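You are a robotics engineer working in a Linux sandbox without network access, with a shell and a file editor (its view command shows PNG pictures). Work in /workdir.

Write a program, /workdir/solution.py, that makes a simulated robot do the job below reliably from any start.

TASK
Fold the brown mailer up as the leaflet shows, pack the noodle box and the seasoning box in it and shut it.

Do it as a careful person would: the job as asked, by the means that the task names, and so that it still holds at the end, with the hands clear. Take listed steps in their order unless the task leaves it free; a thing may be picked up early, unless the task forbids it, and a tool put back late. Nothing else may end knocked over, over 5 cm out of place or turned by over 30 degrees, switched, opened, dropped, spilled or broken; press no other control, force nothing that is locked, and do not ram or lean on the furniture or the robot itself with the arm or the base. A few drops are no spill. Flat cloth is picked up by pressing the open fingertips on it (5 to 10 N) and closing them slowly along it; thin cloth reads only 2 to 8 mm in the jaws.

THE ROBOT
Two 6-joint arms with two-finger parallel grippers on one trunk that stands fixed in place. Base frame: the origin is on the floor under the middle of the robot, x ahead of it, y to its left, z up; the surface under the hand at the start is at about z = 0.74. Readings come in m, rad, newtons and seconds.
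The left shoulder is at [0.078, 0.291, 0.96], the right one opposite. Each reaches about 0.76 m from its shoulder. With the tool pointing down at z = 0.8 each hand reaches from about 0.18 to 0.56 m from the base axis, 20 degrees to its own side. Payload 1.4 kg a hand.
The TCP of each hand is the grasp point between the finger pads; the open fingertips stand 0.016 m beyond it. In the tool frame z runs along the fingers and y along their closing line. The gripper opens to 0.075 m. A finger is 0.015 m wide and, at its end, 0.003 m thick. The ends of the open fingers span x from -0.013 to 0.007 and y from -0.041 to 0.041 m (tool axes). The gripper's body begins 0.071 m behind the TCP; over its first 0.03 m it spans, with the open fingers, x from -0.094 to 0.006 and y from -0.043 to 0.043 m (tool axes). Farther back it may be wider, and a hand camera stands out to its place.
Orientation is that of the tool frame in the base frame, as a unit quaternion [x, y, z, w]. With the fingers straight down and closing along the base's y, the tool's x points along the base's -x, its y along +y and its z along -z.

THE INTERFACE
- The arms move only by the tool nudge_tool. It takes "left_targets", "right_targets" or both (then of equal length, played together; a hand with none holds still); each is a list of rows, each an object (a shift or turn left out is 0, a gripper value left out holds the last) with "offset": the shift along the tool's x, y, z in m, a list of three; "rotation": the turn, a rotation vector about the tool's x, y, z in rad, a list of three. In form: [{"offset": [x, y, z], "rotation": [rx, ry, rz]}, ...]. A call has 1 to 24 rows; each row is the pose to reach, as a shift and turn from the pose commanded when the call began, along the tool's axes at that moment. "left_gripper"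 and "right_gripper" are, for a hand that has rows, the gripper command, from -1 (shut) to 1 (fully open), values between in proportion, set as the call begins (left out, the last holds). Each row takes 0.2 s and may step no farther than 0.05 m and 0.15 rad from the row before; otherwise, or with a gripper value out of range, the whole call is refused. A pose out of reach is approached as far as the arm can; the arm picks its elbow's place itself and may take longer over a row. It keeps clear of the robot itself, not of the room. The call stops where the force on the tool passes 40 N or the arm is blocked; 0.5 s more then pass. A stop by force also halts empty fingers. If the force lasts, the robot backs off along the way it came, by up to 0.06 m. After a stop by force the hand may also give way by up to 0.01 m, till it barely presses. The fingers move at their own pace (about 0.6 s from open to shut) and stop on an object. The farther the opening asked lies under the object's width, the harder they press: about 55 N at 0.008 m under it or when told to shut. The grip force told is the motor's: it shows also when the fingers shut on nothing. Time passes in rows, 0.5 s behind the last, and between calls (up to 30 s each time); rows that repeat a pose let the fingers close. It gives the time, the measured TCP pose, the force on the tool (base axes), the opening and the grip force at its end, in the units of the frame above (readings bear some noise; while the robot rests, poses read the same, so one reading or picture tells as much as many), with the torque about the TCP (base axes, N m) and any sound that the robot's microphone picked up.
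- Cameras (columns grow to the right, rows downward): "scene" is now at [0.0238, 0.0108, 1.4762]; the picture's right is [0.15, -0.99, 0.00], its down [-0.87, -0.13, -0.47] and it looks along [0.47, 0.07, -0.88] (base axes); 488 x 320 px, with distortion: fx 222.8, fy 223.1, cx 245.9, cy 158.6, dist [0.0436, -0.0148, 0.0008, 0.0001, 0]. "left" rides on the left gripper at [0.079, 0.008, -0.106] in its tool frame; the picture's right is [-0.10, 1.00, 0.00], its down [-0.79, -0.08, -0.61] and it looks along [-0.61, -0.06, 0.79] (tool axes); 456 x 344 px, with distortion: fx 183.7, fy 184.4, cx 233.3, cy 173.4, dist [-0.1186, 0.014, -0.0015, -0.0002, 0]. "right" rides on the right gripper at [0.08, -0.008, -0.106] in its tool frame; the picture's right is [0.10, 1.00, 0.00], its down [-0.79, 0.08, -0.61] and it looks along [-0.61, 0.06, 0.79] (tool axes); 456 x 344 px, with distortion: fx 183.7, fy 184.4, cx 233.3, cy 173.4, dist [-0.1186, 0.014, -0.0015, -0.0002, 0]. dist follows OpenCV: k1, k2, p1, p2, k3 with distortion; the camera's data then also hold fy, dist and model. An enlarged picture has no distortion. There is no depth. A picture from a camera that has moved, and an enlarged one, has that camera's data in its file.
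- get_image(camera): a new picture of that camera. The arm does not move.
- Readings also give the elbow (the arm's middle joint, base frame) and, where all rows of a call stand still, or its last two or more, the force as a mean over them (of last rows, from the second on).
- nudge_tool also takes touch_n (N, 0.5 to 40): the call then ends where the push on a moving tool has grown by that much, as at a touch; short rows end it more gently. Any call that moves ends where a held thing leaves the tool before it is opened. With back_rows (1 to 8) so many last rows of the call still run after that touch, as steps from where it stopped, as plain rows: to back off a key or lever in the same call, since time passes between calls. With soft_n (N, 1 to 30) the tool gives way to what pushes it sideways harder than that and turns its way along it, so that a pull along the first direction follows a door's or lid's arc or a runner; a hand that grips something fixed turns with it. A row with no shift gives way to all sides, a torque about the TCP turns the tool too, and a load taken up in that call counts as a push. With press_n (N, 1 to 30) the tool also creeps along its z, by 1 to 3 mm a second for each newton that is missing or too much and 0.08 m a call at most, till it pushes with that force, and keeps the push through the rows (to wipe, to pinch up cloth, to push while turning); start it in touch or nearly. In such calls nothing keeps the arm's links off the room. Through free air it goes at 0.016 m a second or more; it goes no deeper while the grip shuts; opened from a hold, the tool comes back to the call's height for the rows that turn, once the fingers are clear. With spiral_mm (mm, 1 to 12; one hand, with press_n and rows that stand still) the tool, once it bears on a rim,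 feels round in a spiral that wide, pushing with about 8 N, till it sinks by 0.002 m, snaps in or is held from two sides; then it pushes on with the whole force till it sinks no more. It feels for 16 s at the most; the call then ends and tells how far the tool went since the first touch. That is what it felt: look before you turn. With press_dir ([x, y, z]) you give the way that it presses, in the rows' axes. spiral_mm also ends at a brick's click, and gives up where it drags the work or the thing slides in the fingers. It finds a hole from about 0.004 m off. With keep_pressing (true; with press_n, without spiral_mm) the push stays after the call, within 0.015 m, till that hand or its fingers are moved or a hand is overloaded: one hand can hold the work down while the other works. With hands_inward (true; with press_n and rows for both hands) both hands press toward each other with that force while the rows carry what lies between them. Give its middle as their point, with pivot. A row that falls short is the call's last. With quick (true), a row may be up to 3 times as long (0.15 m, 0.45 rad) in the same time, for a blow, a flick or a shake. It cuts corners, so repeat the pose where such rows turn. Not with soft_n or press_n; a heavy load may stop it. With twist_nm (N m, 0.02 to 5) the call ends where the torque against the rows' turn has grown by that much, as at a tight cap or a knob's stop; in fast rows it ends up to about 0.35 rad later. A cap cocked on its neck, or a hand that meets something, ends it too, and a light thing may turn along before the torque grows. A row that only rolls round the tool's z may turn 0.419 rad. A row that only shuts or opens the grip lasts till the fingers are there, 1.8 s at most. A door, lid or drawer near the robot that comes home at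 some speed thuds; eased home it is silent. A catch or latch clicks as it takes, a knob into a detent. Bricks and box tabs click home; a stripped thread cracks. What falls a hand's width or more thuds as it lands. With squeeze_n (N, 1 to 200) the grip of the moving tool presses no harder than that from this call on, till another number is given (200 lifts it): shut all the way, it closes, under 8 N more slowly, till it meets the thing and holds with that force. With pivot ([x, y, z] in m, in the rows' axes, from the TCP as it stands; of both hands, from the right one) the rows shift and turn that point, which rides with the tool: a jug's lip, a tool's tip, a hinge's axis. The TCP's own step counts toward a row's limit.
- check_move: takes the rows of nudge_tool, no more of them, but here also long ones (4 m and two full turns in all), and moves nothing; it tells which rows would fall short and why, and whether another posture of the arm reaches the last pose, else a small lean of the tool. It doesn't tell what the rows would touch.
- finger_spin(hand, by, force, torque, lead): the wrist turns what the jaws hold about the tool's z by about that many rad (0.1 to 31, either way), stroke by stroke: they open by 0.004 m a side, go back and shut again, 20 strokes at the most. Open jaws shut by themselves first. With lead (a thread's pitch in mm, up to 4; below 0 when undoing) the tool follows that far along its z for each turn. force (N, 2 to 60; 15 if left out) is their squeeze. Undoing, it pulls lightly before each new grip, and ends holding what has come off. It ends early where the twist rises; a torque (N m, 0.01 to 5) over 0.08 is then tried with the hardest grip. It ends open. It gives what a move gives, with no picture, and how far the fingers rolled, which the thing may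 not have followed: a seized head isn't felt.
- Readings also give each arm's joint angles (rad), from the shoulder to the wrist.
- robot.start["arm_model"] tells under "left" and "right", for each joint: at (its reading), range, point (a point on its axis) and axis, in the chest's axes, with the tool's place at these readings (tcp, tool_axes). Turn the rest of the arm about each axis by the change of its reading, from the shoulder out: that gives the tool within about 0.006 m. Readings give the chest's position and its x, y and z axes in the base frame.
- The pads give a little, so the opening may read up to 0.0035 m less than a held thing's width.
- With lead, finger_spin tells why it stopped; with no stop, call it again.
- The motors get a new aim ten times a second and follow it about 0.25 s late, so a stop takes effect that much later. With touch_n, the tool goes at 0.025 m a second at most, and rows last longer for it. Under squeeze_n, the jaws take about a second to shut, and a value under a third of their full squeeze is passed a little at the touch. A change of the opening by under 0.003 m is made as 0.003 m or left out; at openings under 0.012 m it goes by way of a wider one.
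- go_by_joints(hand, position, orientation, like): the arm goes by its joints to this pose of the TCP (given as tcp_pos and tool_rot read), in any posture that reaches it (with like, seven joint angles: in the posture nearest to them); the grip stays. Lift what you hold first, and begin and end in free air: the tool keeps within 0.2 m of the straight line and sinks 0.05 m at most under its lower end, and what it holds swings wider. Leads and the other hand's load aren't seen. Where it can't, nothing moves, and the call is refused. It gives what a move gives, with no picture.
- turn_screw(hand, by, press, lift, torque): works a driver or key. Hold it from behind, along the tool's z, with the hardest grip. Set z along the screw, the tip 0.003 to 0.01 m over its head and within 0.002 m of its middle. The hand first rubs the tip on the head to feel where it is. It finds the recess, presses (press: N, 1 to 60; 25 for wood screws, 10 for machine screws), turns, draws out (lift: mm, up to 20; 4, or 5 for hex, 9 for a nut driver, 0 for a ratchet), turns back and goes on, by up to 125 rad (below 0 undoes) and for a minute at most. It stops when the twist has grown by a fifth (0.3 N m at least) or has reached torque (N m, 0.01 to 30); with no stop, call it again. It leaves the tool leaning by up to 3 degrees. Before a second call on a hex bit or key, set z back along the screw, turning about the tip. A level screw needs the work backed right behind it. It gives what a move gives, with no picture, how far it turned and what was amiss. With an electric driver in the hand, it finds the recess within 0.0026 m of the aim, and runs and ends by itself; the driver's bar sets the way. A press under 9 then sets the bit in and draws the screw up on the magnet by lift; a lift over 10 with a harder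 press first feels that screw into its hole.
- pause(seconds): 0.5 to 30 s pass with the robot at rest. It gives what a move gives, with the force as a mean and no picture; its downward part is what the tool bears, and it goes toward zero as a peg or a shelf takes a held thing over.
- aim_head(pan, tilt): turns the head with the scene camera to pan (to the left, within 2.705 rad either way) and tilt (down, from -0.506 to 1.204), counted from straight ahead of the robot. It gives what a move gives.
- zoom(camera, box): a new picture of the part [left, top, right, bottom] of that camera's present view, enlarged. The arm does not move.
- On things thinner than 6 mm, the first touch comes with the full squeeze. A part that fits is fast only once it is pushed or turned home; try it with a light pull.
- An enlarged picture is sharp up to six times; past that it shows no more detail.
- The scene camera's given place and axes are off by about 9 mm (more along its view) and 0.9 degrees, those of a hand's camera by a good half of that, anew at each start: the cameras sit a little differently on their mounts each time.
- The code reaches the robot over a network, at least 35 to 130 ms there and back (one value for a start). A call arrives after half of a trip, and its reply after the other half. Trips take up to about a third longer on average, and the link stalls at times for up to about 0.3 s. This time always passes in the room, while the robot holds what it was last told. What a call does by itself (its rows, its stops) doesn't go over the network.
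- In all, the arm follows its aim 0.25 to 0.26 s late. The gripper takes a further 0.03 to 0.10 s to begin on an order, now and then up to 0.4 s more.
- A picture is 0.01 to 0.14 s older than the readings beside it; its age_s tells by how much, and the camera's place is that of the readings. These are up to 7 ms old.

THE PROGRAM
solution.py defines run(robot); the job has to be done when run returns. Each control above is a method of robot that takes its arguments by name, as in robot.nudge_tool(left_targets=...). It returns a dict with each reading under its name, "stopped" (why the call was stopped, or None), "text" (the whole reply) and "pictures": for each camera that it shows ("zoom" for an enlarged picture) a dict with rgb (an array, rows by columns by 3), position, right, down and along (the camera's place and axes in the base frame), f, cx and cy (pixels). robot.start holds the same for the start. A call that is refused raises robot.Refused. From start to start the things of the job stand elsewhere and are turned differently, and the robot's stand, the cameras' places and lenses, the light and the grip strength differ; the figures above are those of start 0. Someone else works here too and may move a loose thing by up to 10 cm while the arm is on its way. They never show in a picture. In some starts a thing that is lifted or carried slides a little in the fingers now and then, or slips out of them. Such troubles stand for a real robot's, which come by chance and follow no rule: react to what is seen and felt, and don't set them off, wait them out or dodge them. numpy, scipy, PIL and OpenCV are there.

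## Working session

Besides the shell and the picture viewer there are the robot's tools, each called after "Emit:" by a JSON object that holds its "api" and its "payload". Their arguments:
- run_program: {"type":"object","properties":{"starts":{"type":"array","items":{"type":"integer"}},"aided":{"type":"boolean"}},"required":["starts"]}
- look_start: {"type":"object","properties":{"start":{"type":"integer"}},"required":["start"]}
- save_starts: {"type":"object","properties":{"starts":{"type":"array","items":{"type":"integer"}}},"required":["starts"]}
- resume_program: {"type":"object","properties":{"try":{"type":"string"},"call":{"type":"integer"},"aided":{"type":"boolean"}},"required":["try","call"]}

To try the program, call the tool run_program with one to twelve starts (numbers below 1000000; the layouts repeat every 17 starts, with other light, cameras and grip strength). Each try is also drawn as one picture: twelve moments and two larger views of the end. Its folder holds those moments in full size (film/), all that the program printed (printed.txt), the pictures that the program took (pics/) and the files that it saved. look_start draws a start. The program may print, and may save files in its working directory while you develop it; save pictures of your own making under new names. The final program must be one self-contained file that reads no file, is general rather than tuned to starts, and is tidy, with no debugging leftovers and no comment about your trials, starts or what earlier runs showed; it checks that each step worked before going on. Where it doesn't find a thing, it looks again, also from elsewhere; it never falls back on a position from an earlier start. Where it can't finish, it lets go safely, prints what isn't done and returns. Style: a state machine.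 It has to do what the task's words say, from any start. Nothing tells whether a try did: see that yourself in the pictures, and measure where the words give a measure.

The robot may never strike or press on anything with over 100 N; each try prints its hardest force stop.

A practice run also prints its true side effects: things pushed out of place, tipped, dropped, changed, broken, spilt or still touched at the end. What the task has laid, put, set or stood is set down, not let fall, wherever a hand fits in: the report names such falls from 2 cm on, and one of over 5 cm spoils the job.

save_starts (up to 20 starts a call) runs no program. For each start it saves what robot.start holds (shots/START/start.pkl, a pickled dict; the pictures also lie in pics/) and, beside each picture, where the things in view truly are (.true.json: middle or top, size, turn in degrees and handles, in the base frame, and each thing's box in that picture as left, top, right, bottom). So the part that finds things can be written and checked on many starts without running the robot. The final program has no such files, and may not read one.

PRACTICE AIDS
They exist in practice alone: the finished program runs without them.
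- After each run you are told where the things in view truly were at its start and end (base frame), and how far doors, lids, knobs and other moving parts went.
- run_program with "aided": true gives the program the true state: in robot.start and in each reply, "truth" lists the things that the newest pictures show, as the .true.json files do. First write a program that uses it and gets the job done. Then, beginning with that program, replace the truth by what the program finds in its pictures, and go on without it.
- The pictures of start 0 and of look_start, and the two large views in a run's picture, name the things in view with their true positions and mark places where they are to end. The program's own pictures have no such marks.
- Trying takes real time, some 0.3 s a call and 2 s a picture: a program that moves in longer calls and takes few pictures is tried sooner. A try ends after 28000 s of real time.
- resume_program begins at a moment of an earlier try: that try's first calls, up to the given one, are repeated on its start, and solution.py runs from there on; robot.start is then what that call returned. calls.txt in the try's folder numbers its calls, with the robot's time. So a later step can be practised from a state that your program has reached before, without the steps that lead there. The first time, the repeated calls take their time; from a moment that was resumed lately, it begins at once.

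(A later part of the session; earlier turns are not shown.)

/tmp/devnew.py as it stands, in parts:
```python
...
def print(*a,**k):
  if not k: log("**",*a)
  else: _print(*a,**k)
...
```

Emit:
{"api": "run_program", "payload": {"starts": [281,273,288,272,278,285,287,276,277,279,283,286]}}

```text
start 281: the program ran to its end; ended at 1389 s after 664 calls; force stops 0; side effects: none; picture: runs/079_start281/film.png
truly, at the start (base frame, m): brown mailer middle [0.46, 0.088, 0.741], turned -150.0 degrees; noodle box middle [0.475, 0.331, 0.751], turned -151.0 degrees; brown mailer inside top [0.462, 0.084, 0.743], turned -150.0 degrees; seasoning box middle [0.428, -0.321, 0.749], turned -12.0 degrees; brown mailer right inner wall middle [0.287, -0.012, 0.741], turned to -0.0 degrees (shut 90.0, open 0.0); brown mailer right wall top middle [0.317, 0.006, 0.741], turned to -0.0 degrees (shut 90.0, open 0.0); brown mailer right outer wall middle [0.347, 0.023, 0.741], turned to -0.0 degrees (shut 90.0, open 0.0); brown mailer right back ear middle [0.399, -0.05, 0.741], turned to 0.0 degrees (shut 90.0, open 0.0); brown mailer right front ear middle [0.31, 0.105, 0.741], turned to -0.0 degrees (shut 90.0, open 0.0); brown mailer right lid wing middle [0.454, -0.123, 0.741], turned to 0.0 degrees (shut 90.0, open 0.0); brown mailer back wall middle [0.505, 0.009, 0.741], turned to -0.0 degrees (shut 90.0, open 0.0); brown mailer front wall middle [0.415, 0.166, 0.741], turned to 0.0 degrees (shut 90.0, open 0.0); brown mailer lid middle [0.549, -0.068, 0.741], turned to -0.0 degrees (shut 90.0, open 0.0); brown mailer tuck flap middle [0.592, -0.142, 0.741], turned to -0.0 degrees (shut 90.0, open 0.0)
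truly, at the end (base frame, m): brown mailer middle [0.386, -0.001, 0.741], turned -90.0 degrees; noodle box middle [0.395, 0.001, 0.754], turned 90.0 degrees; brown mailer inside top [0.39, -0.001, 0.743], turned -90.0 degrees; seasoning box middle [0.393, 0.0, 0.774], turned 90.0 degrees
truly, parts that move: brown mailer right inner wall turns from 90 (shut) to 0 (open) degrees: -0 at the start, -0.1 to 108.3 on the way, 91 at the end; brown mailer right wall top turns from 90 (shut) to 0 (open) degrees: -0 at the start, -0.1 to 99.1 on the way, 88.3 at the end; brown mailer right outer wall turns from 90 (shut) to 0 (open) degrees: -0 at the start, -0.1 to 90.5 on the way, 89.6 at the end; brown mailer right back ear turns from 90 (shut) to 0 (open) degrees: 0 at the start, -36.3 to 153.1 on the way, 89.5 at the end; brown mailer right front ear turns from 90 (shut) to 0 (open) degrees: -0 at the start, -27.9 to 161.2 on the way, 89.5 at the end; brown mailer right lid wing turns from 90 (shut) to 0 (open) degrees: 0 at the start, 0 to 156.1 on the way, 92.9 at the end; brown mailer back wall turns from 90 (shut) to 0 (open) degrees: -0 at the start, -0.1 to 148.9 on the way, 91.1 at the end; brown mailer front wall turns from 90 (shut) to 0 (open) degrees: 0 at the start, 0 to 147 on the way, 89.3 at the end
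The mailer is folded, packed and shut.

start 273: the program ran to its end; ended at 1363 s after 650 calls; force stops 0; side effects: none; picture: runs/079_start273/film.png
truly, at the start (base frame, m): brown mailer middle [0.476, -0.102, 0.741], turned -154.0 degrees; noodle box middle [0.371, 0.34, 0.751], turned 82.0 degrees; brown mailer inside top [0.478, -0.106, 0.743], turned -154.0 degrees; seasoning box middle [0.447, -0.473, 0.749], turned -58.0 degrees; brown mailer right inner wall middle [0.297, -0.19, 0.741], turned to 0.0 degrees (shut 90.0, open 0.0); brown mailer right wall top middle [0.328, -0.175, 0.741], turned to -0.0 degrees (shut 90.0, open 0.0); brown mailer right outer wall middle [0.359, -0.16, 0.741], turned to -0.0 degrees (shut 90.0, open 0.0); brown mailer right back ear middle [0.407, -0.236, 0.741], turned to 0.0 degrees (shut 90.0, open 0.0); brown mailer right front ear middle [0.328, -0.076, 0.741], turned to -0.0 degrees (shut 90.0, open 0.0); brown mailer right lid wing middle [0.456, -0.313, 0.741], turned to 0.0 degrees (shut 90.0, open 0.0); brown mailer back wall middle [0.516, -0.184, 0.741], turned to -0.0 degrees (shut 90.0, open 0.0); brown mailer front wall middle [0.436, -0.022, 0.741], turned to 0.0 degrees (shut 90.0, open 0.0); brown mailer lid middle [0.555, -0.263, 0.741], turned to -0.0 degrees (shut 90.0, open 0.0); brown mailer tuck flap middle [0.593, -0.34, 0.741], turned to -0.0 degrees (shut 90.0, open 0.0); brown mailer left back ear middle [0.624, -0.129, 0.741], turned to 0.0 degrees (shut 90.0, open 0.0); brown mailer left outer wall middle [0.593, -0.045, 0.741], turned to -0.0 degrees (shut 90.0, open 0.0)
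truly, at the end (base frame, m): brown mailer middle [0.353, 0.011, 0.741], turned -84.0 degrees; noodle box middle [0.365, 0.011, 0.754], turned -84.0 degrees; brown mailer inside top [0.357, 0.011, 0.743], turned -84.0 degrees; seasoning box middle [0.363, 0.01, 0.774], turned 96.0 degrees
truly, parts that move: brown mailer right inner wall turns from 90 (shut) to 0 (open) degrees: 0 at the start, 0 to 110.8 on the way, 90.3 at the end; brown mailer right wall top turns from 90 (shut) to 0 (open) degrees: -0 at the start, -0 to 99.2 on the way, 89.1 at the end; brown mailer right outer wall turns from 90 (shut) to 0 (open) degrees: -0 at the start, -0.1 to 90.5 on the way, 89.6 at the end; brown mailer right back ear turns from 90 (shut) to 0 (open) degrees: 0 at the start, -35.2 to 153.1 on the way, 89.5 at the end; brown mailer right front ear turns from 90 (shut) to 0 (open) degrees: -0 at the start, -43.9 to 160.7 on the way, 89.5 at the end; brown mailer right lid wing turns from 90 (shut) to 0 (open) degrees: 0 at the start, 0 to 155.4 on the way, 92.7 at the end; brown mailer back wall turns from 90 (shut) to 0 (open) degrees: -0 at the start, -0.3 to 148.6 on the way, 91.1 at the end; brown mailer front wall turns from 90 (shut) to 0 (open) degrees: 0 at the start, 0 to 150.7 on the way, 89.2 at the end
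The mailer is folded, packed and shut.

start 288: the program ran to its end; ended at 1320 s after 657 calls; force stops 0; side effects: none; picture: runs/079_start288/film.png
truly, at the start (base frame, m): brown mailer middle [0.438, -0.155, 0.741], turned 30.0 degrees; noodle box middle [0.441, 0.278, 0.751], turned 29.0 degrees; brown mailer inside top [0.436, -0.152, 0.743], turned 30.0 degrees; seasoning box middle [0.449, -0.402, 0.749], turned -143.0 degrees; brown mailer left front ear middle [0.378, -0.293, 0.741], turned to -0.0 degrees (shut 90.0, open 0.0); brown mailer left inner wall middle [0.265, -0.255, 0.741], turned to -0.0 degrees (shut 90.0, open 0.0); brown mailer left wall top middle [0.295, -0.238, 0.741], turned to -0.0 degrees (shut 90.0, open 0.0); brown mailer left outer wall middle [0.325, -0.22, 0.741], turned to -0.0 degrees (shut 90.0, open 0.0); brown mailer tuck flap middle [0.305, 0.074, 0.741], turned to -0.0 degrees (shut 90.0, open 0.0)
truly, at the end (base frame, m): brown mailer middle [0.365, -0.007, 0.741], turned -89.0 degrees; noodle box middle [0.377, -0.009, 0.754], turned -89.0 degrees; brown mailer inside top [0.369, -0.007, 0.743], turned -89.0 degrees; seasoning box middle [0.375, -0.01, 0.774], turned -89.0 degrees
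truly, parts that move: brown mailer left front ear turns from 90 (shut) to 0 (open) degrees: -0 at the start, -61.1 to 160.9 on the way, 89.5 at the end; brown mailer left inner wall turns from 90 (shut) to 0 (open) degrees: -0 at the start, -0.2 to 110.2 on the way, 89.6 at the end; brown mailer left wall top turns from 90 (shut) to 0 (open) degrees: -0 at the start, -0.2 to 99.3 on the way, 89.7 at the end; brown mailer left outer wall turns from 90 (shut) to 0 (open) degrees: -0 at the start, -0 to 90.5 on the way, 89.6 at the end; brown mailer tuck flap turns from 90 (shut) to 0 (open) degrees: -0 at the start, -0 to 114.3 on the way, 88.4 at the end; brown mailer right lid wing turns from 90 (shut) to 0 (open) degrees: 0 at the start, 0 to 158 on the way, 94.3 at the end; brown mailer right back ear turns from 90 (shut) to 0 (open) degrees: 0 at the start, -36.2 to 156.8 on the way, 89.5 at the end; brown mailer lid turns from 90 (shut) to 0 (open) degrees: -0 at the start, -1.8 to 91.2 on the way, 91.2 at the end
The mailer is folded, packed and shut.

start 272: the program ran to its end; ended at 1293 s after 645 calls; force stops 0; side effects: none; picture: runs/079_start272/film.png
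truly, at the start (base frame, m): brown mailer middle [0.408, -0.043, 0.741], turned -27.0 degrees; noodle box middle [0.5, 0.472, 0.751], turned 47.0 degrees; brown mailer inside top [0.41, -0.039, 0.743], turned -27.0 degrees; seasoning box middle [0.326, -0.277, 0.749], turned 115.0 degrees; brown mailer front wall middle [0.367, -0.123, 0.741], turned to 0.0 degrees (shut 90.0, open 0.0); brown mailer left front ear middle [0.26, -0.066, 0.741], turned to -0.0 degrees (shut 90.0, open 0.0); brown mailer left outer wall middle [0.293, 0.017, 0.741], turned to -0.0 degrees (shut 90.0, open 0.0); brown mailer left wall top middle [0.262, 0.033, 0.741], turned to -0.0 degrees (shut 90.0, open 0.0); brown mailer right front ear middle [0.475, -0.178, 0.741], turned to -0.0 degrees (shut 90.0, open 0.0); brown mailer left inner wall middle [0.231, 0.049, 0.741], turned to -0.0 degrees (shut 90.0, open 0.0); brown mailer right outer wall middle [0.524, -0.103, 0.741], turned to -0.0 degrees (shut 90.0, open 0.0); brown mailer back wall middle [0.45, 0.038, 0.741], turned to -0.0 degrees (shut 90.0, open 0.0); brown mailer left back ear middle [0.342, 0.092, 0.741], turned to 0.0 degrees (shut 90.0, open 0.0); brown mailer right wall top middle [0.554, -0.119, 0.741], turned to 0.0 degrees (shut 90.0, open 0.0); brown mailer right back ear middle [0.557, -0.019, 0.741], turned to 0.0 degrees (shut 90.0, open 0.0); brown mailer right inner wall middle [0.585, -0.134, 0.741], turned to 0.0 degrees (shut 90.0, open 0.0)
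truly, at the end (base frame, m): brown mailer middle [0.362, -0.008, 0.741], turned -87.0 degrees; noodle box middle [0.372, -0.004, 0.754], turned -88.0 degrees; brown mailer inside top [0.366, -0.008, 0.743], turned -87.0 degrees; seasoning box middle [0.37, -0.005, 0.774], turned -87.0 degrees
truly, parts that move: brown mailer front wall turns from 90 (shut) to 0 (open) degrees: 0 at the start, 0 to 153 on the way, 89.2 at the end; brown mailer left front ear turns from 90 (shut) to 0 (open) degrees: -0 at the start, -52.1 to 161.2 on the way, 89.5 at the end; brown mailer left outer wall turns from 90 (shut) to 0 (open) degrees: -0 at the start, -0 to 90.5 on the way, 89.6 at the end; brown mailer left wall top turns from 90 (shut) to 0 (open) degrees: -0 at the start, -0 to 99.3 on the way, 88.2 at the end; brown mailer right front ear turns from 90 (shut) to 0 (open) degrees: -0 at the start, -52.1 to 160.9 on the way, 89.5 at the end; brown mailer left inner wall turns from 90 (shut) to 0 (open) degrees: -0 at the start, -0 to 109.8 on the way, 91.2 at the end; brown mailer right outer wall turns from 90 (shut) to 0 (open) degrees: -0 at the start, -0 to 90.5 on the way, 89.6 at the end; brown mailer back wall turns from 90 (shut) to 0 (open) degrees: -0 at the start, -0 to 148.6 on the way, 91.2 at the end
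The mailer is folded, packed and shut.

start 278: the program ran to its end; ended at 1358 s after 681 calls; force stops 0; side effects: none; picture: runs/079_start278/film.png
truly, at the start (base frame, m): brown mailer middle [0.458, 0.033, 0.741], turned -34.0 degrees; noodle box middle [0.338, 0.306, 0.751], turned 43.0 degrees; brown mailer inside top [0.46, 0.037, 0.743], turned -34.0 degrees; seasoning box middle [0.396, -0.371, 0.749], turned 133.0 degrees; brown mailer front wall middle [0.407, -0.041, 0.741], turned to 0.0 degrees (shut 90.0, open 0.0); brown mailer left front ear middle [0.307, 0.027, 0.741], turned to -0.0 degrees (shut 90.0, open 0.0); brown mailer left wall top middle [0.321, 0.126, 0.741], turned to 0.0 degrees (shut 90.0, open 0.0); brown mailer left inner wall middle [0.293, 0.145, 0.741], turned to 0.0 degrees (shut 90.0, open 0.0); brown mailer left outer wall middle [0.35, 0.106, 0.741], turned to -0.0 degrees (shut 90.0, open 0.0); brown mailer left back ear middle [0.407, 0.175, 0.741], turned to 0.0 degrees (shut 90.0, open 0.0); brown mailer right front ear middle [0.508, -0.108, 0.741], turned to -0.0 degrees (shut 90.0, open 0.0); brown mailer back wall middle [0.508, 0.109, 0.741], turned to -0.0 degrees (shut 90.0, open 0.0); brown mailer left lid wing middle [0.467, 0.244, 0.741], turned to 0.0 degrees (shut 90.0, open 0.0); brown mailer right outer wall middle [0.566, -0.039, 0.741], turned to -0.0 degrees (shut 90.0, open 0.0); brown mailer right wall top middle [0.594, -0.059, 0.741], turned to 0.0 degrees (shut 90.0, open 0.0); brown mailer lid middle [0.558, 0.182, 0.741], turned to -0.0 degrees (shut 90.0, open 0.0)
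truly, at the end (base frame, m): brown mailer middle [0.373, -0.001, 0.741], turned -90.0 degrees; noodle box middle [0.384, 0.0, 0.754], turned -90.0 degrees; brown mailer inside top [0.377, -0.001, 0.743], turned -90.0 degrees; seasoning box middle [0.382, -0.002, 0.774], turned -91.0 degrees
truly, parts that move: brown mailer front wall turns from 90 (shut) to 0 (open) degrees: 0 at the start, 0 to 147.8 on the way, 89.2 at the end; brown mailer left front ear turns from 90 (shut) to 0 (open) degrees: -0 at the start, -31.5 to 158.5 on the way, 89.5 at the end; brown mailer left wall top turns from 90 (shut) to 0 (open) degrees: 0 at the start, 0 to 99.5 on the way, 89.1 at the end; brown mailer left inner wall turns from 90 (shut) to 0 (open) degrees: 0 at the start, 0 to 108.7 on the way, 90.3 at the end; brown mailer left outer wall turns from 90 (shut) to 0 (open) degrees: -0 at the start, -0 to 90.5 on the way, 89.6 at the end; brown mailer left back ear turns from 90 (shut) to 0 (open) degrees: 0 at the start, -33.2 to 154.8 on the way, 89.5 at the end; brown mailer right front ear turns from 90 (shut) to 0 (open) degrees: -0 at the start, -31.5 to 160 on the way, 89.5 at the end; brown mailer back wall turns from 90 (shut) to 0 (open) degrees: -0 at the start, -0.1 to 148.2 on the way, 91.2 at the end
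The mailer is folded, packed and shut.

start 285: the program ran to its end; ended at 1306 s after 651 calls; force stops 0; side effects: none; picture: runs/079_start285/film.png
truly, at the start (base frame, m): brown mailer middle [0.423, -0.048, 0.741], turned -27.0 degrees; noodle box middle [0.401, 0.299, 0.751], turned -46.0 degrees; brown mailer inside top [0.425, -0.044, 0.743], turned -27.0 degrees; seasoning box middle [0.477, -0.292, 0.749], turned 136.0 degrees; brown mailer left back ear middle [0.357, 0.087, 0.741], turned to 0.0 degrees (shut 90.0, open 0.0); brown mailer front wall middle [0.381, -0.128, 0.741], turned to 0.0 degrees (shut 90.0, open 0.0); brown mailer left lid wing middle [0.408, 0.163, 0.741], turned to 0.0 degrees (shut 90.0, open 0.0); brown mailer left wall top middle [0.277, 0.028, 0.741], turned to -0.0 degrees (shut 90.0, open 0.0); brown mailer left inner wall middle [0.246, 0.044, 0.741], turned to 0.0 degrees (shut 90.0, open 0.0); brown mailer left outer wall middle [0.308, 0.012, 0.741], turned to -0.0 degrees (shut 90.0, open 0.0); brown mailer right front ear middle [0.489, -0.183, 0.741], turned to -0.0 degrees (shut 90.0, open 0.0); brown mailer left front ear middle [0.274, -0.071, 0.741], turned to -0.0 degrees (shut 90.0, open 0.0); brown mailer back wall middle [0.465, 0.033, 0.741], turned to -0.0 degrees (shut 90.0, open 0.0); brown mailer lid middle [0.506, 0.111, 0.741], turned to -0.0 degrees (shut 90.0, open 0.0); brown mailer right outer wall middle [0.538, -0.108, 0.741], turned to -0.0 degrees (shut 90.0, open 0.0); brown mailer right wall top middle [0.569, -0.124, 0.741], turned to 0.0 degrees (shut 90.0, open 0.0)
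truly, at the end (base frame, m): brown mailer middle [0.365, -0.003, 0.741], turned -88.0 degrees; noodle box middle [0.377, -0.002, 0.754], turned -88.0 degrees; brown mailer inside top [0.369, -0.003, 0.743], turned -88.0 degrees; seasoning box middle [0.376, 0.0, 0.774], turned -87.0 degrees
truly, parts that move: brown mailer left back ear turns from 90 (shut) to 0 (open) degrees: 0 at the start, -30.6 to 153.5 on the way, 89.5 at the end; brown mailer front wall turns from 90 (shut) to 0 (open) degrees: 0 at the start, 0 to 147.5 on the way, 89.2 at the end; brown mailer left lid wing turns from 90 (shut) to 0 (open) degrees: 0 at the start, -0.1 to 155 on the way, 92.3 at the end; brown mailer left wall top turns from 90 (shut) to 0 (open) degrees: -0 at the start, -0 to 99.5 on the way, 88.3 at the end; brown mailer left inner wall turns from 90 (shut) to 0 (open) degrees: 0 at the start, 0 to 110.7 on the way, 91.1 at the end; brown mailer left outer wall turns from 90 (shut) to 0 (open) degrees: -0 at the start, -0 to 90.5 on the way, 89.6 at the end; brown mailer right front ear turns from 90 (shut) to 0 (open) degrees: -0 at the start, -30.2 to 159.3 on the way, 89.5 at the end; brown mailer left front ear turns from 90 (shut) to 0 (open) degrees: -0 at the start, -30.2 to 159.3 on the way, 89.5 at the end
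The mailer is folded, packed and shut.

start 287: the program ran to its end; ended at 1354 s after 674 calls; force stops 0; side effects: none; picture: runs/079_start287/film.png
truly, at the start (base frame, m): brown mailer middle [0.419, 0.039, 0.741], turned -131.0 degrees; noodle box middle [0.43, 0.383, 0.751], turned 126.0 degrees; brown mailer inside top [0.422, 0.036, 0.743], turned -131.0 degrees; seasoning box middle [0.374, -0.356, 0.749], turned 142.0 degrees; brown mailer right inner wall middle [0.289, -0.112, 0.741], turned to 0.0 degrees (shut 90.0, open 0.0); brown mailer right wall top middle [0.311, -0.086, 0.741], turned to 0.0 degrees (shut 90.0, open 0.0); brown mailer right outer wall middle [0.334, -0.059, 0.741], turned to -0.0 degrees (shut 90.0, open 0.0); brown mailer left front ear middle [0.43, 0.189, 0.741], turned to -0.0 degrees (shut 90.0, open 0.0); brown mailer right back ear middle [0.407, -0.111, 0.741], turned to 0.0 degrees (shut 90.0, open 0.0); brown mailer front wall middle [0.351, 0.098, 0.741], turned to 0.0 degrees (shut 90.0, open 0.0); brown mailer right front ear middle [0.272, 0.005, 0.741], turned to -0.0 degrees (shut 90.0, open 0.0); brown mailer left outer wall middle [0.504, 0.138, 0.741], turned to -0.0 degrees (shut 90.0, open 0.0); brown mailer right lid wing middle [0.483, -0.162, 0.741], turned to 0.0 degrees (shut 90.0, open 0.0); brown mailer left wall top middle [0.526, 0.164, 0.741], turned to 0.0 degrees (shut 90.0, open 0.0); brown mailer back wall middle [0.488, -0.02, 0.741], turned to -0.0 degrees (shut 90.0, open 0.0); brown mailer left inner wall middle [0.549, 0.19, 0.741], turned to 0.0 degrees (shut 90.0, open 0.0)
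truly, at the end (base frame, m): brown mailer middle [0.36, 0.003, 0.741], turned -86.0 degrees; noodle box middle [0.371, 0.003, 0.754], turned 93.0 degrees; brown mailer inside top [0.364, 0.003, 0.743], turned -86.0 degrees; seasoning box middle [0.369, 0.003, 0.774], turned -87.0 degrees
truly, parts that move: brown mailer right inner wall turns from 90 (shut) to 0 (open) degrees: 0 at the start, -0.1 to 109 on the way, 91.1 at the end; brown mailer right wall top turns from 90 (shut) to 0 (open) degrees: 0 at the start, -0.1 to 99.2 on the way, 88.2 at the end; brown mailer right outer wall turns from 90 (shut) to 0 (open) degrees: -0 at the start, -0 to 90.6 on the way, 89.6 at the end; brown mailer left front ear turns from 90 (shut) to 0 (open) degrees: -0 at the start, -47 to 159 on the way, 89.5 at the end; brown mailer right back ear turns from 90 (shut) to 0 (open) degrees: 0 at the start, -35 to 153.3 on the way, 89.5 at the end; brown mailer front wall turns from 90 (shut) to 0 (open) degrees: 0 at the start, 0 to 151.6 on the way, 89.2 at the end; brown mailer right front ear turns from 90 (shut) to 0 (open) degrees: -0 at the start, -47 to 161.6 on the way, 89.5 at the end; brown mailer left outer wall turns from 90 (shut) to 0 (open) degrees: -0 at the start, -0 to 91 on the way, 89.6 at the end
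Trouble in 'make room': the seasoning box is no longer where it was
The mailer is folded, packed and shut.

start 276: the program ran to its end; ended at 1338 s after 662 calls; force stops 0; side effects: none; picture: runs/079_start276/film.png
truly, at the start (base frame, m): brown mailer middle [0.534, 0.195, 0.741], turned 151.0 degrees; noodle box middle [0.497, 0.489, 0.751], turned -53.0 degrees; brown mailer inside top [0.532, 0.192, 0.743], turned 151.0 degrees; seasoning box middle [0.611, -0.274, 0.749], turned -111.0 degrees; brown mailer right inner wall middle [0.359, 0.291, 0.741], turned to -0.0 degrees (shut 90.0, open 0.0); brown mailer right front ear middle [0.47, 0.332, 0.741], turned to -0.0 degrees (shut 90.0, open 0.0); brown mailer right wall top middle [0.389, 0.275, 0.741], turned to -0.0 degrees (shut 90.0, open 0.0); brown mailer right outer wall middle [0.42, 0.258, 0.741], turned to -0.0 degrees (shut 90.0, open 0.0); brown mailer tuck flap middle [0.406, -0.037, 0.741], turned to -0.0 degrees (shut 90.0, open 0.0)
truly, at the end (base frame, m): brown mailer middle [0.388, -0.003, 0.741], turned -87.0 degrees; noodle box middle [0.399, 0.0, 0.754], turned -87.0 degrees; brown mailer inside top [0.392, -0.003, 0.743], turned -87.0 degrees; seasoning box middle [0.398, -0.001, 0.774], turned -86.0 degrees
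truly, parts that move: brown mailer right inner wall turns from 90 (shut) to 0 (open) degrees: -0 at the start, -0 to 109.6 on the way, 91.4 at the end; brown mailer right front ear turns from 90 (shut) to 0 (open) degrees: -0 at the start, -30.5 to 160.3 on the way, 89.5 at the end; brown mailer right wall top turns from 90 (shut) to 0 (open) degrees: -0 at the start, -0.1 to 99.1 on the way, 88 at the end; brown mailer right outer wall turns from 90 (shut) to 0 (open) degrees: -0 at the start, -0.3 to 90.5 on the way, 89.6 at the end; brown mailer tuck flap turns from 90 (shut) to 0 (open) degrees: -0 at the start, -0 to 124.6 on the way, 88.9 at the end; brown mailer right back ear turns from 90 (shut) to 0 (open) degrees: 0 at the start, -30.5 to 152.7 on the way, 89.5 at the end; brown mailer front wall turns from 90 (shut) to 0 (open) degrees: 0 at the start, 0 to 147.7 on the way, 89.2 at the end; brown mailer back wall turns from 90 (shut) to 0 (open) degrees: -0 at the start, -0.2 to 147.6 on the way, 91.2 at the end
The mailer is folded, packed and shut.

start 277: the program ran to its end; ended at 1344 s after 652 calls; force stops 0; side effects: none; picture: runs/079_start277/film.png
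truly, at the start (base frame, m): brown mailer middle [0.448, 0.194, 0.741], turned -31.0 degrees; noodle box middle [0.287, 0.537, 0.751], turned 59.0 degrees; brown mailer inside top [0.45, 0.197, 0.743], turned -31.0 degrees; seasoning box middle [0.421, -0.107, 0.749], turned -138.0 degrees; brown mailer left back ear middle [0.39, 0.332, 0.741], turned to 0.0 degrees (shut 90.0, open 0.0); brown mailer left lid wing middle [0.446, 0.405, 0.741], turned to 0.0 degrees (shut 90.0, open 0.0); brown mailer left wall top middle [0.307, 0.278, 0.741], turned to 0.0 degrees (shut 90.0, open 0.0); brown mailer left inner wall middle [0.277, 0.296, 0.741], turned to 0.0 degrees (shut 90.0, open 0.0); brown mailer left outer wall middle [0.337, 0.26, 0.741], turned to -0.0 degrees (shut 90.0, open 0.0); brown mailer back wall middle [0.495, 0.271, 0.741], turned to -0.0 degrees (shut 90.0, open 0.0); brown mailer left front ear middle [0.298, 0.179, 0.741], turned to -0.0 degrees (shut 90.0, open 0.0); brown mailer front wall middle [0.402, 0.116, 0.741], turned to 0.0 degrees (shut 90.0, open 0.0); brown mailer lid middle [0.54, 0.348, 0.741], turned to -0.0 degrees (shut 90.0, open 0.0); brown mailer tuck flap middle [0.584, 0.421, 0.741], turned to -0.0 degrees (shut 90.0, open 0.0); brown mailer right front ear middle [0.506, 0.055, 0.741], turned to -0.0 degrees (shut 90.0, open 0.0); brown mailer right lid wing middle [0.635, 0.291, 0.741], turned to 0.0 degrees (shut 90.0, open 0.0)
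truly, at the end (base frame, m): brown mailer middle [0.382, -0.001, 0.741], turned -89.0 degrees; noodle box middle [0.392, -0.001, 0.754], turned -89.0 degrees; brown mailer inside top [0.386, 0.0, 0.743], turned -89.0 degrees; seasoning box middle [0.39, -0.001, 0.774], turned -88.0 degrees
truly, parts that move: brown mailer left back ear turns from 90 (shut) to 0 (open) degrees: 0 at the start, -32.3 to 153.2 on the way, 89.5 at the end; brown mailer left lid wing turns from 90 (shut) to 0 (open) degrees: 0 at the start, -0.1 to 159.2 on the way, 95.1 at the end; brown mailer left wall top turns from 90 (shut) to 0 (open) degrees: 0 at the start, -0.1 to 99.4 on the way, 88.6 at the end; brown mailer left inner wall turns from 90 (shut) to 0 (open) degrees: 0 at the start, -0.1 to 107.8 on the way, 90.8 at the end; brown mailer left outer wall turns from 90 (shut) to 0 (open) degrees: -0 at the start, -0 to 90.5 on the way, 89.6 at the end; brown mailer back wall turns from 90 (shut) to 0 (open) degrees: -0 at the start, -0.1 to 148 on the way, 91.2 at the end; brown mailer left front ear turns from 90 (shut) to 0 (open) degrees: -0 at the start, -40.2 to 161.5 on the way, 89.5 at the end; brown mailer front wall turns from 90 (shut) to 0 (open) degrees: 0 at the start, 0 to 149.8 on the way, 89.2 at the end
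The mailer is folded, packed and shut.

start 279: the program ran to its end; ended at 1385 s after 682 calls; force stops 0; side effects: none; picture: runs/079_start279/film.png
truly, at the start (base frame, m): brown mailer middle [0.431, 0.215, 0.741], turned -57.0 degrees; noodle box middle [0.518, 0.543, 0.751], turned 24.0 degrees; brown mailer inside top [0.435, 0.218, 0.743], turned -57.0 degrees; seasoning box middle [0.443, -0.121, 0.749], turned -124.0 degrees; brown mailer left inner wall middle [0.323, 0.382, 0.741], turned to 0.0 degrees (shut 90.0, open 0.0); brown mailer left wall top middle [0.341, 0.354, 0.741], turned to 0.0 degrees (shut 90.0, open 0.0); brown mailer left outer wall middle [0.36, 0.324, 0.741], turned to -0.0 degrees (shut 90.0, open 0.0); brown mailer left back ear middle [0.44, 0.366, 0.741], turned to 0.0 degrees (shut 90.0, open 0.0); brown mailer left front ear middle [0.29, 0.268, 0.741], turned to -0.0 degrees (shut 90.0, open 0.0); brown mailer left lid wing middle [0.522, 0.406, 0.741], turned to 0.0 degrees (shut 90.0, open 0.0)
truly, at the end (base frame, m): brown mailer middle [0.373, -0.002, 0.741], turned -88.0 degrees; noodle box middle [0.382, 0.0, 0.754], turned -88.0 degrees; brown mailer inside top [0.377, -0.002, 0.743], turned -88.0 degrees; seasoning box middle [0.38, 0.0, 0.774], turned -88.0 degrees
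truly, parts that move: brown mailer left inner wall turns from 90 (shut) to 0 (open) degrees: 0 at the start, -0.1 to 110.5 on the way, 90.6 at the end; brown mailer left wall top turns from 90 (shut) to 0 (open) degrees: 0 at the start, -0.1 to 99.4 on the way, 88.7 at the end; brown mailer left outer wall turns from 90 (shut) to 0 (open) degrees: -0 at the start, -0 to 90.5 on the way, 89.6 at the end; brown mailer left back ear turns from 90 (shut) to 0 (open) degrees: 0 at the start, -37.6 to 154.6 on the way, 89.5 at the end; brown mailer left front ear turns from 90 (shut) to 0 (open) degrees: -0 at the start, -35.2 to 159.6 on the way, 89.5 at the end; brown mailer left lid wing turns from 90 (shut) to 0 (open) degrees: 0 at the start, 0 to 157 on the way, 93.7 at the end; brown mailer front wall turns from 90 (shut) to 0 (open) degrees: 0 at the start, 0 to 148.6 on the way, 89.2 at the end; brown mailer back wall turns from 90 (shut) to 0 (open) degrees: -0 at the start, -0.2 to 149.2 on the way, 91.2 at the end
The mailer is folded, packed and shut.

start 283: the program ran to its end; ended at 1445 s after 729 calls; force stops 0; side effects: none; picture: runs/079_start283/film.png
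truly, at the start (base frame, m): brown mailer middle [0.34, -0.002, 0.741], turned -139.0 degrees; noodle box middle [0.36, 0.34, 0.751], turned 31.0 degrees; brown mailer inside top [0.342, -0.005, 0.743], turned -139.0 degrees; seasoning box middle [0.369, -0.495, 0.749], turned -111.0 degrees; brown mailer front wall middle [0.281, 0.066, 0.741], turned to 0.0 degrees (shut 90.0, open 0.0); brown mailer left front ear middle [0.373, 0.144, 0.741], turned to -0.0 degrees (shut 90.0, open 0.0); brown mailer left outer wall middle [0.438, 0.083, 0.741], turned to -0.0 degrees (shut 90.0, open 0.0); brown mailer left wall top middle [0.465, 0.106, 0.741], turned to 0.0 degrees (shut 90.0, open 0.0); brown mailer left inner wall middle [0.49, 0.128, 0.741], turned to 0.0 degrees (shut 90.0, open 0.0); brown mailer right front ear middle [0.19, -0.014, 0.741], turned to -0.0 degrees (shut 90.0, open 0.0); brown mailer right back ear middle [0.307, -0.149, 0.741], turned to 0.0 degrees (shut 90.0, open 0.0); brown mailer back wall middle [0.399, -0.071, 0.741], turned to -0.0 degrees (shut 90.0, open 0.0); brown mailer left back ear middle [0.49, 0.01, 0.741], turned to 0.0 degrees (shut 90.0, open 0.0); brown mailer right outer wall middle [0.242, -0.087, 0.741], turned to -0.0 degrees (shut 90.0, open 0.0); brown mailer right wall top middle [0.215, -0.11, 0.741], turned to -0.0 degrees (shut 90.0, open 0.0); brown mailer right lid wing middle [0.374, -0.211, 0.741], turned to 0.0 degrees (shut 90.0, open 0.0)
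truly, at the end (base frame, m): brown mailer middle [0.368, -0.003, 0.741], turned -88.0 degrees; noodle box middle [0.379, -0.003, 0.754], turned -88.0 degrees; brown mailer inside top [0.372, -0.003, 0.743], turned -88.0 degrees; seasoning box middle [0.377, -0.005, 0.774], turned 92.0 degrees
truly, parts that move: brown mailer front wall turns from 90 (shut) to 0 (open) degrees: 0 at the start, 0 to 147.5 on the way, 89.2 at the end; brown mailer left front ear turns from 90 (shut) to 0 (open) degrees: -0 at the start, -30.2 to 160.2 on the way, 89.5 at the end; brown mailer left outer wall turns from 90 (shut) to 0 (open) degrees: -0 at the start, -0 to 90.5 on the way, 89.6 at the end; brown mailer left wall top turns from 90 (shut) to 0 (open) degrees: 0 at the start, 0 to 99.4 on the way, 88.6 at the end; brown mailer left inner wall turns from 90 (shut) to 0 (open) degrees: 0 at the start, -0.1 to 110.7 on the way, 90.8 at the end; brown mailer right front ear turns from 90 (shut) to 0 (open) degrees: -0 at the start, -30.2 to 161.2 on the way, 89.5 at the end; brown mailer right back ear turns from 90 (shut) to 0 (open) degrees: 0 at the start, -37.7 to 156.2 on the way, 89.5 at the end; brown mailer back wall turns from 90 (shut) to 0 (open) degrees: -0 at the start, -0.1 to 149.2 on the way, 91.1 at the end
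The mailer is folded, packed and shut.

start 286: the program ran to its end; ended at 1360 s after 675 calls; force stops 0; side effects: none; picture: runs/079_start286/film.png
truly, at the start (base frame, m): brown mailer middle [0.418, 0.219, 0.741], turned 57.0 degrees; noodle box middle [0.36, 0.563, 0.751], turned -179.0 degrees; brown mailer inside top [0.414, 0.221, 0.743], turned 57.0 degrees; seasoning box middle [0.478, -0.186, 0.749], turned -96.0 degrees; brown mailer lid middle [0.268, 0.318, 0.741], turned to -0.0 degrees (shut 90.0, open 0.0); brown mailer tuck flap middle [0.197, 0.365, 0.741], turned to -0.0 degrees (shut 90.0, open 0.0); brown mailer back wall middle [0.342, 0.269, 0.741], turned to -0.0 degrees (shut 90.0, open 0.0); brown mailer left lid wing middle [0.207, 0.226, 0.741], turned to 0.0 degrees (shut 90.0, open 0.0); brown mailer right lid wing middle [0.328, 0.41, 0.741], turned to 0.0 degrees (shut 90.0, open 0.0); brown mailer left back ear middle [0.277, 0.167, 0.741], turned to 0.0 degrees (shut 90.0, open 0.0); brown mailer right back ear middle [0.41, 0.369, 0.741], turned to 0.0 degrees (shut 90.0, open 0.0); brown mailer left outer wall middle [0.346, 0.11, 0.741], turned to -0.0 degrees (shut 90.0, open 0.0); brown mailer left wall top middle [0.327, 0.081, 0.741], turned to 0.0 degrees (shut 90.0, open 0.0); brown mailer right outer wall middle [0.489, 0.327, 0.741], turned to -0.0 degrees (shut 90.0, open 0.0); brown mailer left inner wall middle [0.308, 0.053, 0.741], turned to 0.0 degrees (shut 90.0, open 0.0); brown mailer right wall top middle [0.509, 0.356, 0.741], turned to 0.0 degrees (shut 90.0, open 0.0)
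truly, at the end (base frame, m): brown mailer middle [0.378, 0.008, 0.741], turned -86.0 degrees; noodle box middle [0.388, 0.011, 0.754], turned 95.0 degrees; brown mailer inside top [0.382, 0.009, 0.743], turned -86.0 degrees; seasoning box middle [0.387, 0.01, 0.774], turned -85.0 degrees
truly, parts that move: brown mailer lid turns from 90 (shut) to 0 (open) degrees: -0 at the start, -1.7 to 89.9 on the way, 89.9 at the end; brown mailer tuck flap turns from 90 (shut) to 0 (open) degrees: -0 at the start, -0 to 118 on the way, 89.7 at the end; brown mailer back wall turns from 90 (shut) to 0 (open) degrees: -0 at the start, -0.1 to 148.4 on the way, 91.2 at the end; brown mailer left lid wing turns from 90 (shut) to 0 (open) degrees: 0 at the start, 0 to 156.7 on the way, 93.6 at the end; brown mailer right lid wing turns from 90 (shut) to 0 (open) degrees: 0 at the start, 0 to 158.3 on the way, 94.1 at the end; brown mailer left back ear turns from 90 (shut) to 0 (open) degrees: 0 at the start, -34.3 to 152 on the way, 89.5 at the end; brown mailer right back ear turns from 90 (shut) to 0 (open) degrees: 0 at the start, -34.3 to 155.5 on the way, 89.5 at the end; brown mailer left outer wall turns from 90 (shut) to 0 (open) degrees: -0 at the start, -0 to 90.5 on the way, 89.6 at the end
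The mailer is folded, packed and shut.
```

```bash
cd /workdir; python3 - <<'E'
import glob,cv2,numpy as np
ims=[]
for d in sorted(glob.glob('runs/079_start*')):
    f=sorted(glob.glob(d+'/pics/*_right.png'))[-1]
    im=cv2.imread(f); im=cv2.resize(im,(456,344))
    cv2.putText(im,d[-3:],(5,25),0,0.9,(0,0,255),2); ims.append(im)
m=np.vstack([np.hstack(ims[i:i+4]) for i in range(0,12,4)]); cv2.imwrite('/tmp/m079.png',m); print(m.shape)
E
ls runs/079_start281/film | tail -4
```

```text
(1032, 1824, 3)
08_822s.png
09_960s.png
10_1197s.png
11_1389s.png
```

View /tmp/m079.png

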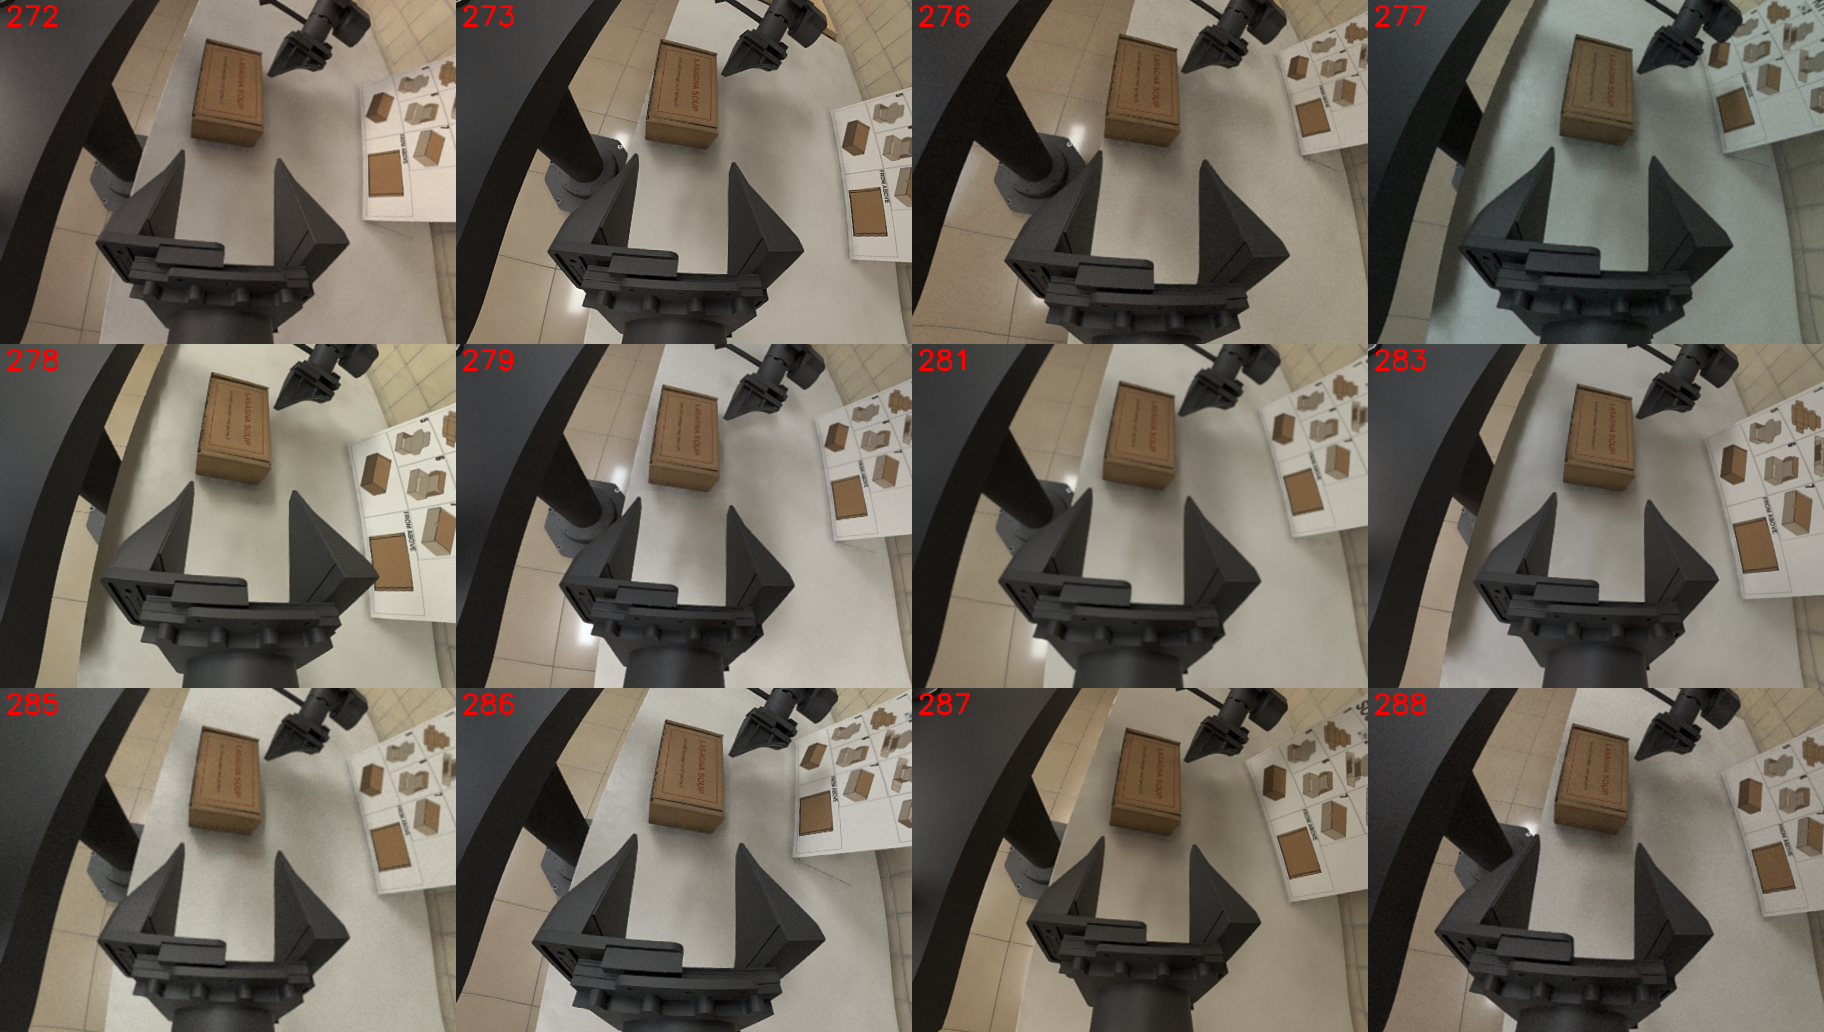

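```bash
cd /workdir; python3 - <<'E'
import glob,cv2,numpy as np
ims=[]
for d in sorted(glob.glob('runs/079_start*')):
    f=sorted(glob.glob(d+'/pics/*_right.png'))[-1]
    im=cv2.imread(f)[20:165,160:300]; im=cv2.resize(im,None,fx=3,fy=3,interpolation=cv2.INTER_CUBIC)
    cv2.putText(im,d[-3:],(5,25),0,0.9,(0,0,255),2); ims.append(im)
m=np.vstack([np.hstack(ims[i:i+4]) for i in range(0,12,4)]); cv2.imwrite('/tmp/m079b.png',m); print(m.shape)
E
cmp solution.py dev/final_078.py && echo same; grep -n -i -E "open\(|pickle|truth|debug|trial|start [0-9]|run ?0[0-9]|TODO|imwrite|sleep" solution.py; grep -n "print(" solution.py; grep -n "^import\|^from" solution.py; for d in runs/079_start*; do echo $d $(cat $d/printed.txt); done
```

```text
(1305, 1680, 3)
same
2205:                print("While letting go:", trouble)
2246:            print("Trouble in '%s': %s" % (name, trouble))
2250:                print("Not done:", ", ".join(list(STATES)[list(STATES).index(name):]))
2252:    print("The mailer is folded, packed and shut.")
7:import re
9:import cv2
10:import numpy as np
11:from scipy.ndimage import map_coordinates
12:from scipy.optimize import least_squares
13:from scipy.spatial import ConvexHull
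14:from scipy.spatial.transform import Rotation
runs/079_start272 The mailer is folded, packed and shut.
runs/079_start273 The mailer is folded, packed and shut.
runs/079_start276 The mailer is folded, packed and shut.
runs/079_start277 The mailer is folded, packed and shut.
runs/079_start278 The mailer is folded, packed and shut.
runs/079_start279 The mailer is folded, packed and shut.
runs/079_start281 The mailer is folded, packed and shut.
runs/079_start283 The mailer is folded, packed and shut.
runs/079_start285 The mailer is folded, packed and shut.
runs/079_start286 The mailer is folded, packed and shut.
runs/079_start287 Trouble in 'make room': the seasoning box is no longer where it was The mailer is folded, packed and shut.
runs/079_start288 The mailer is folded, packed and shut.
```

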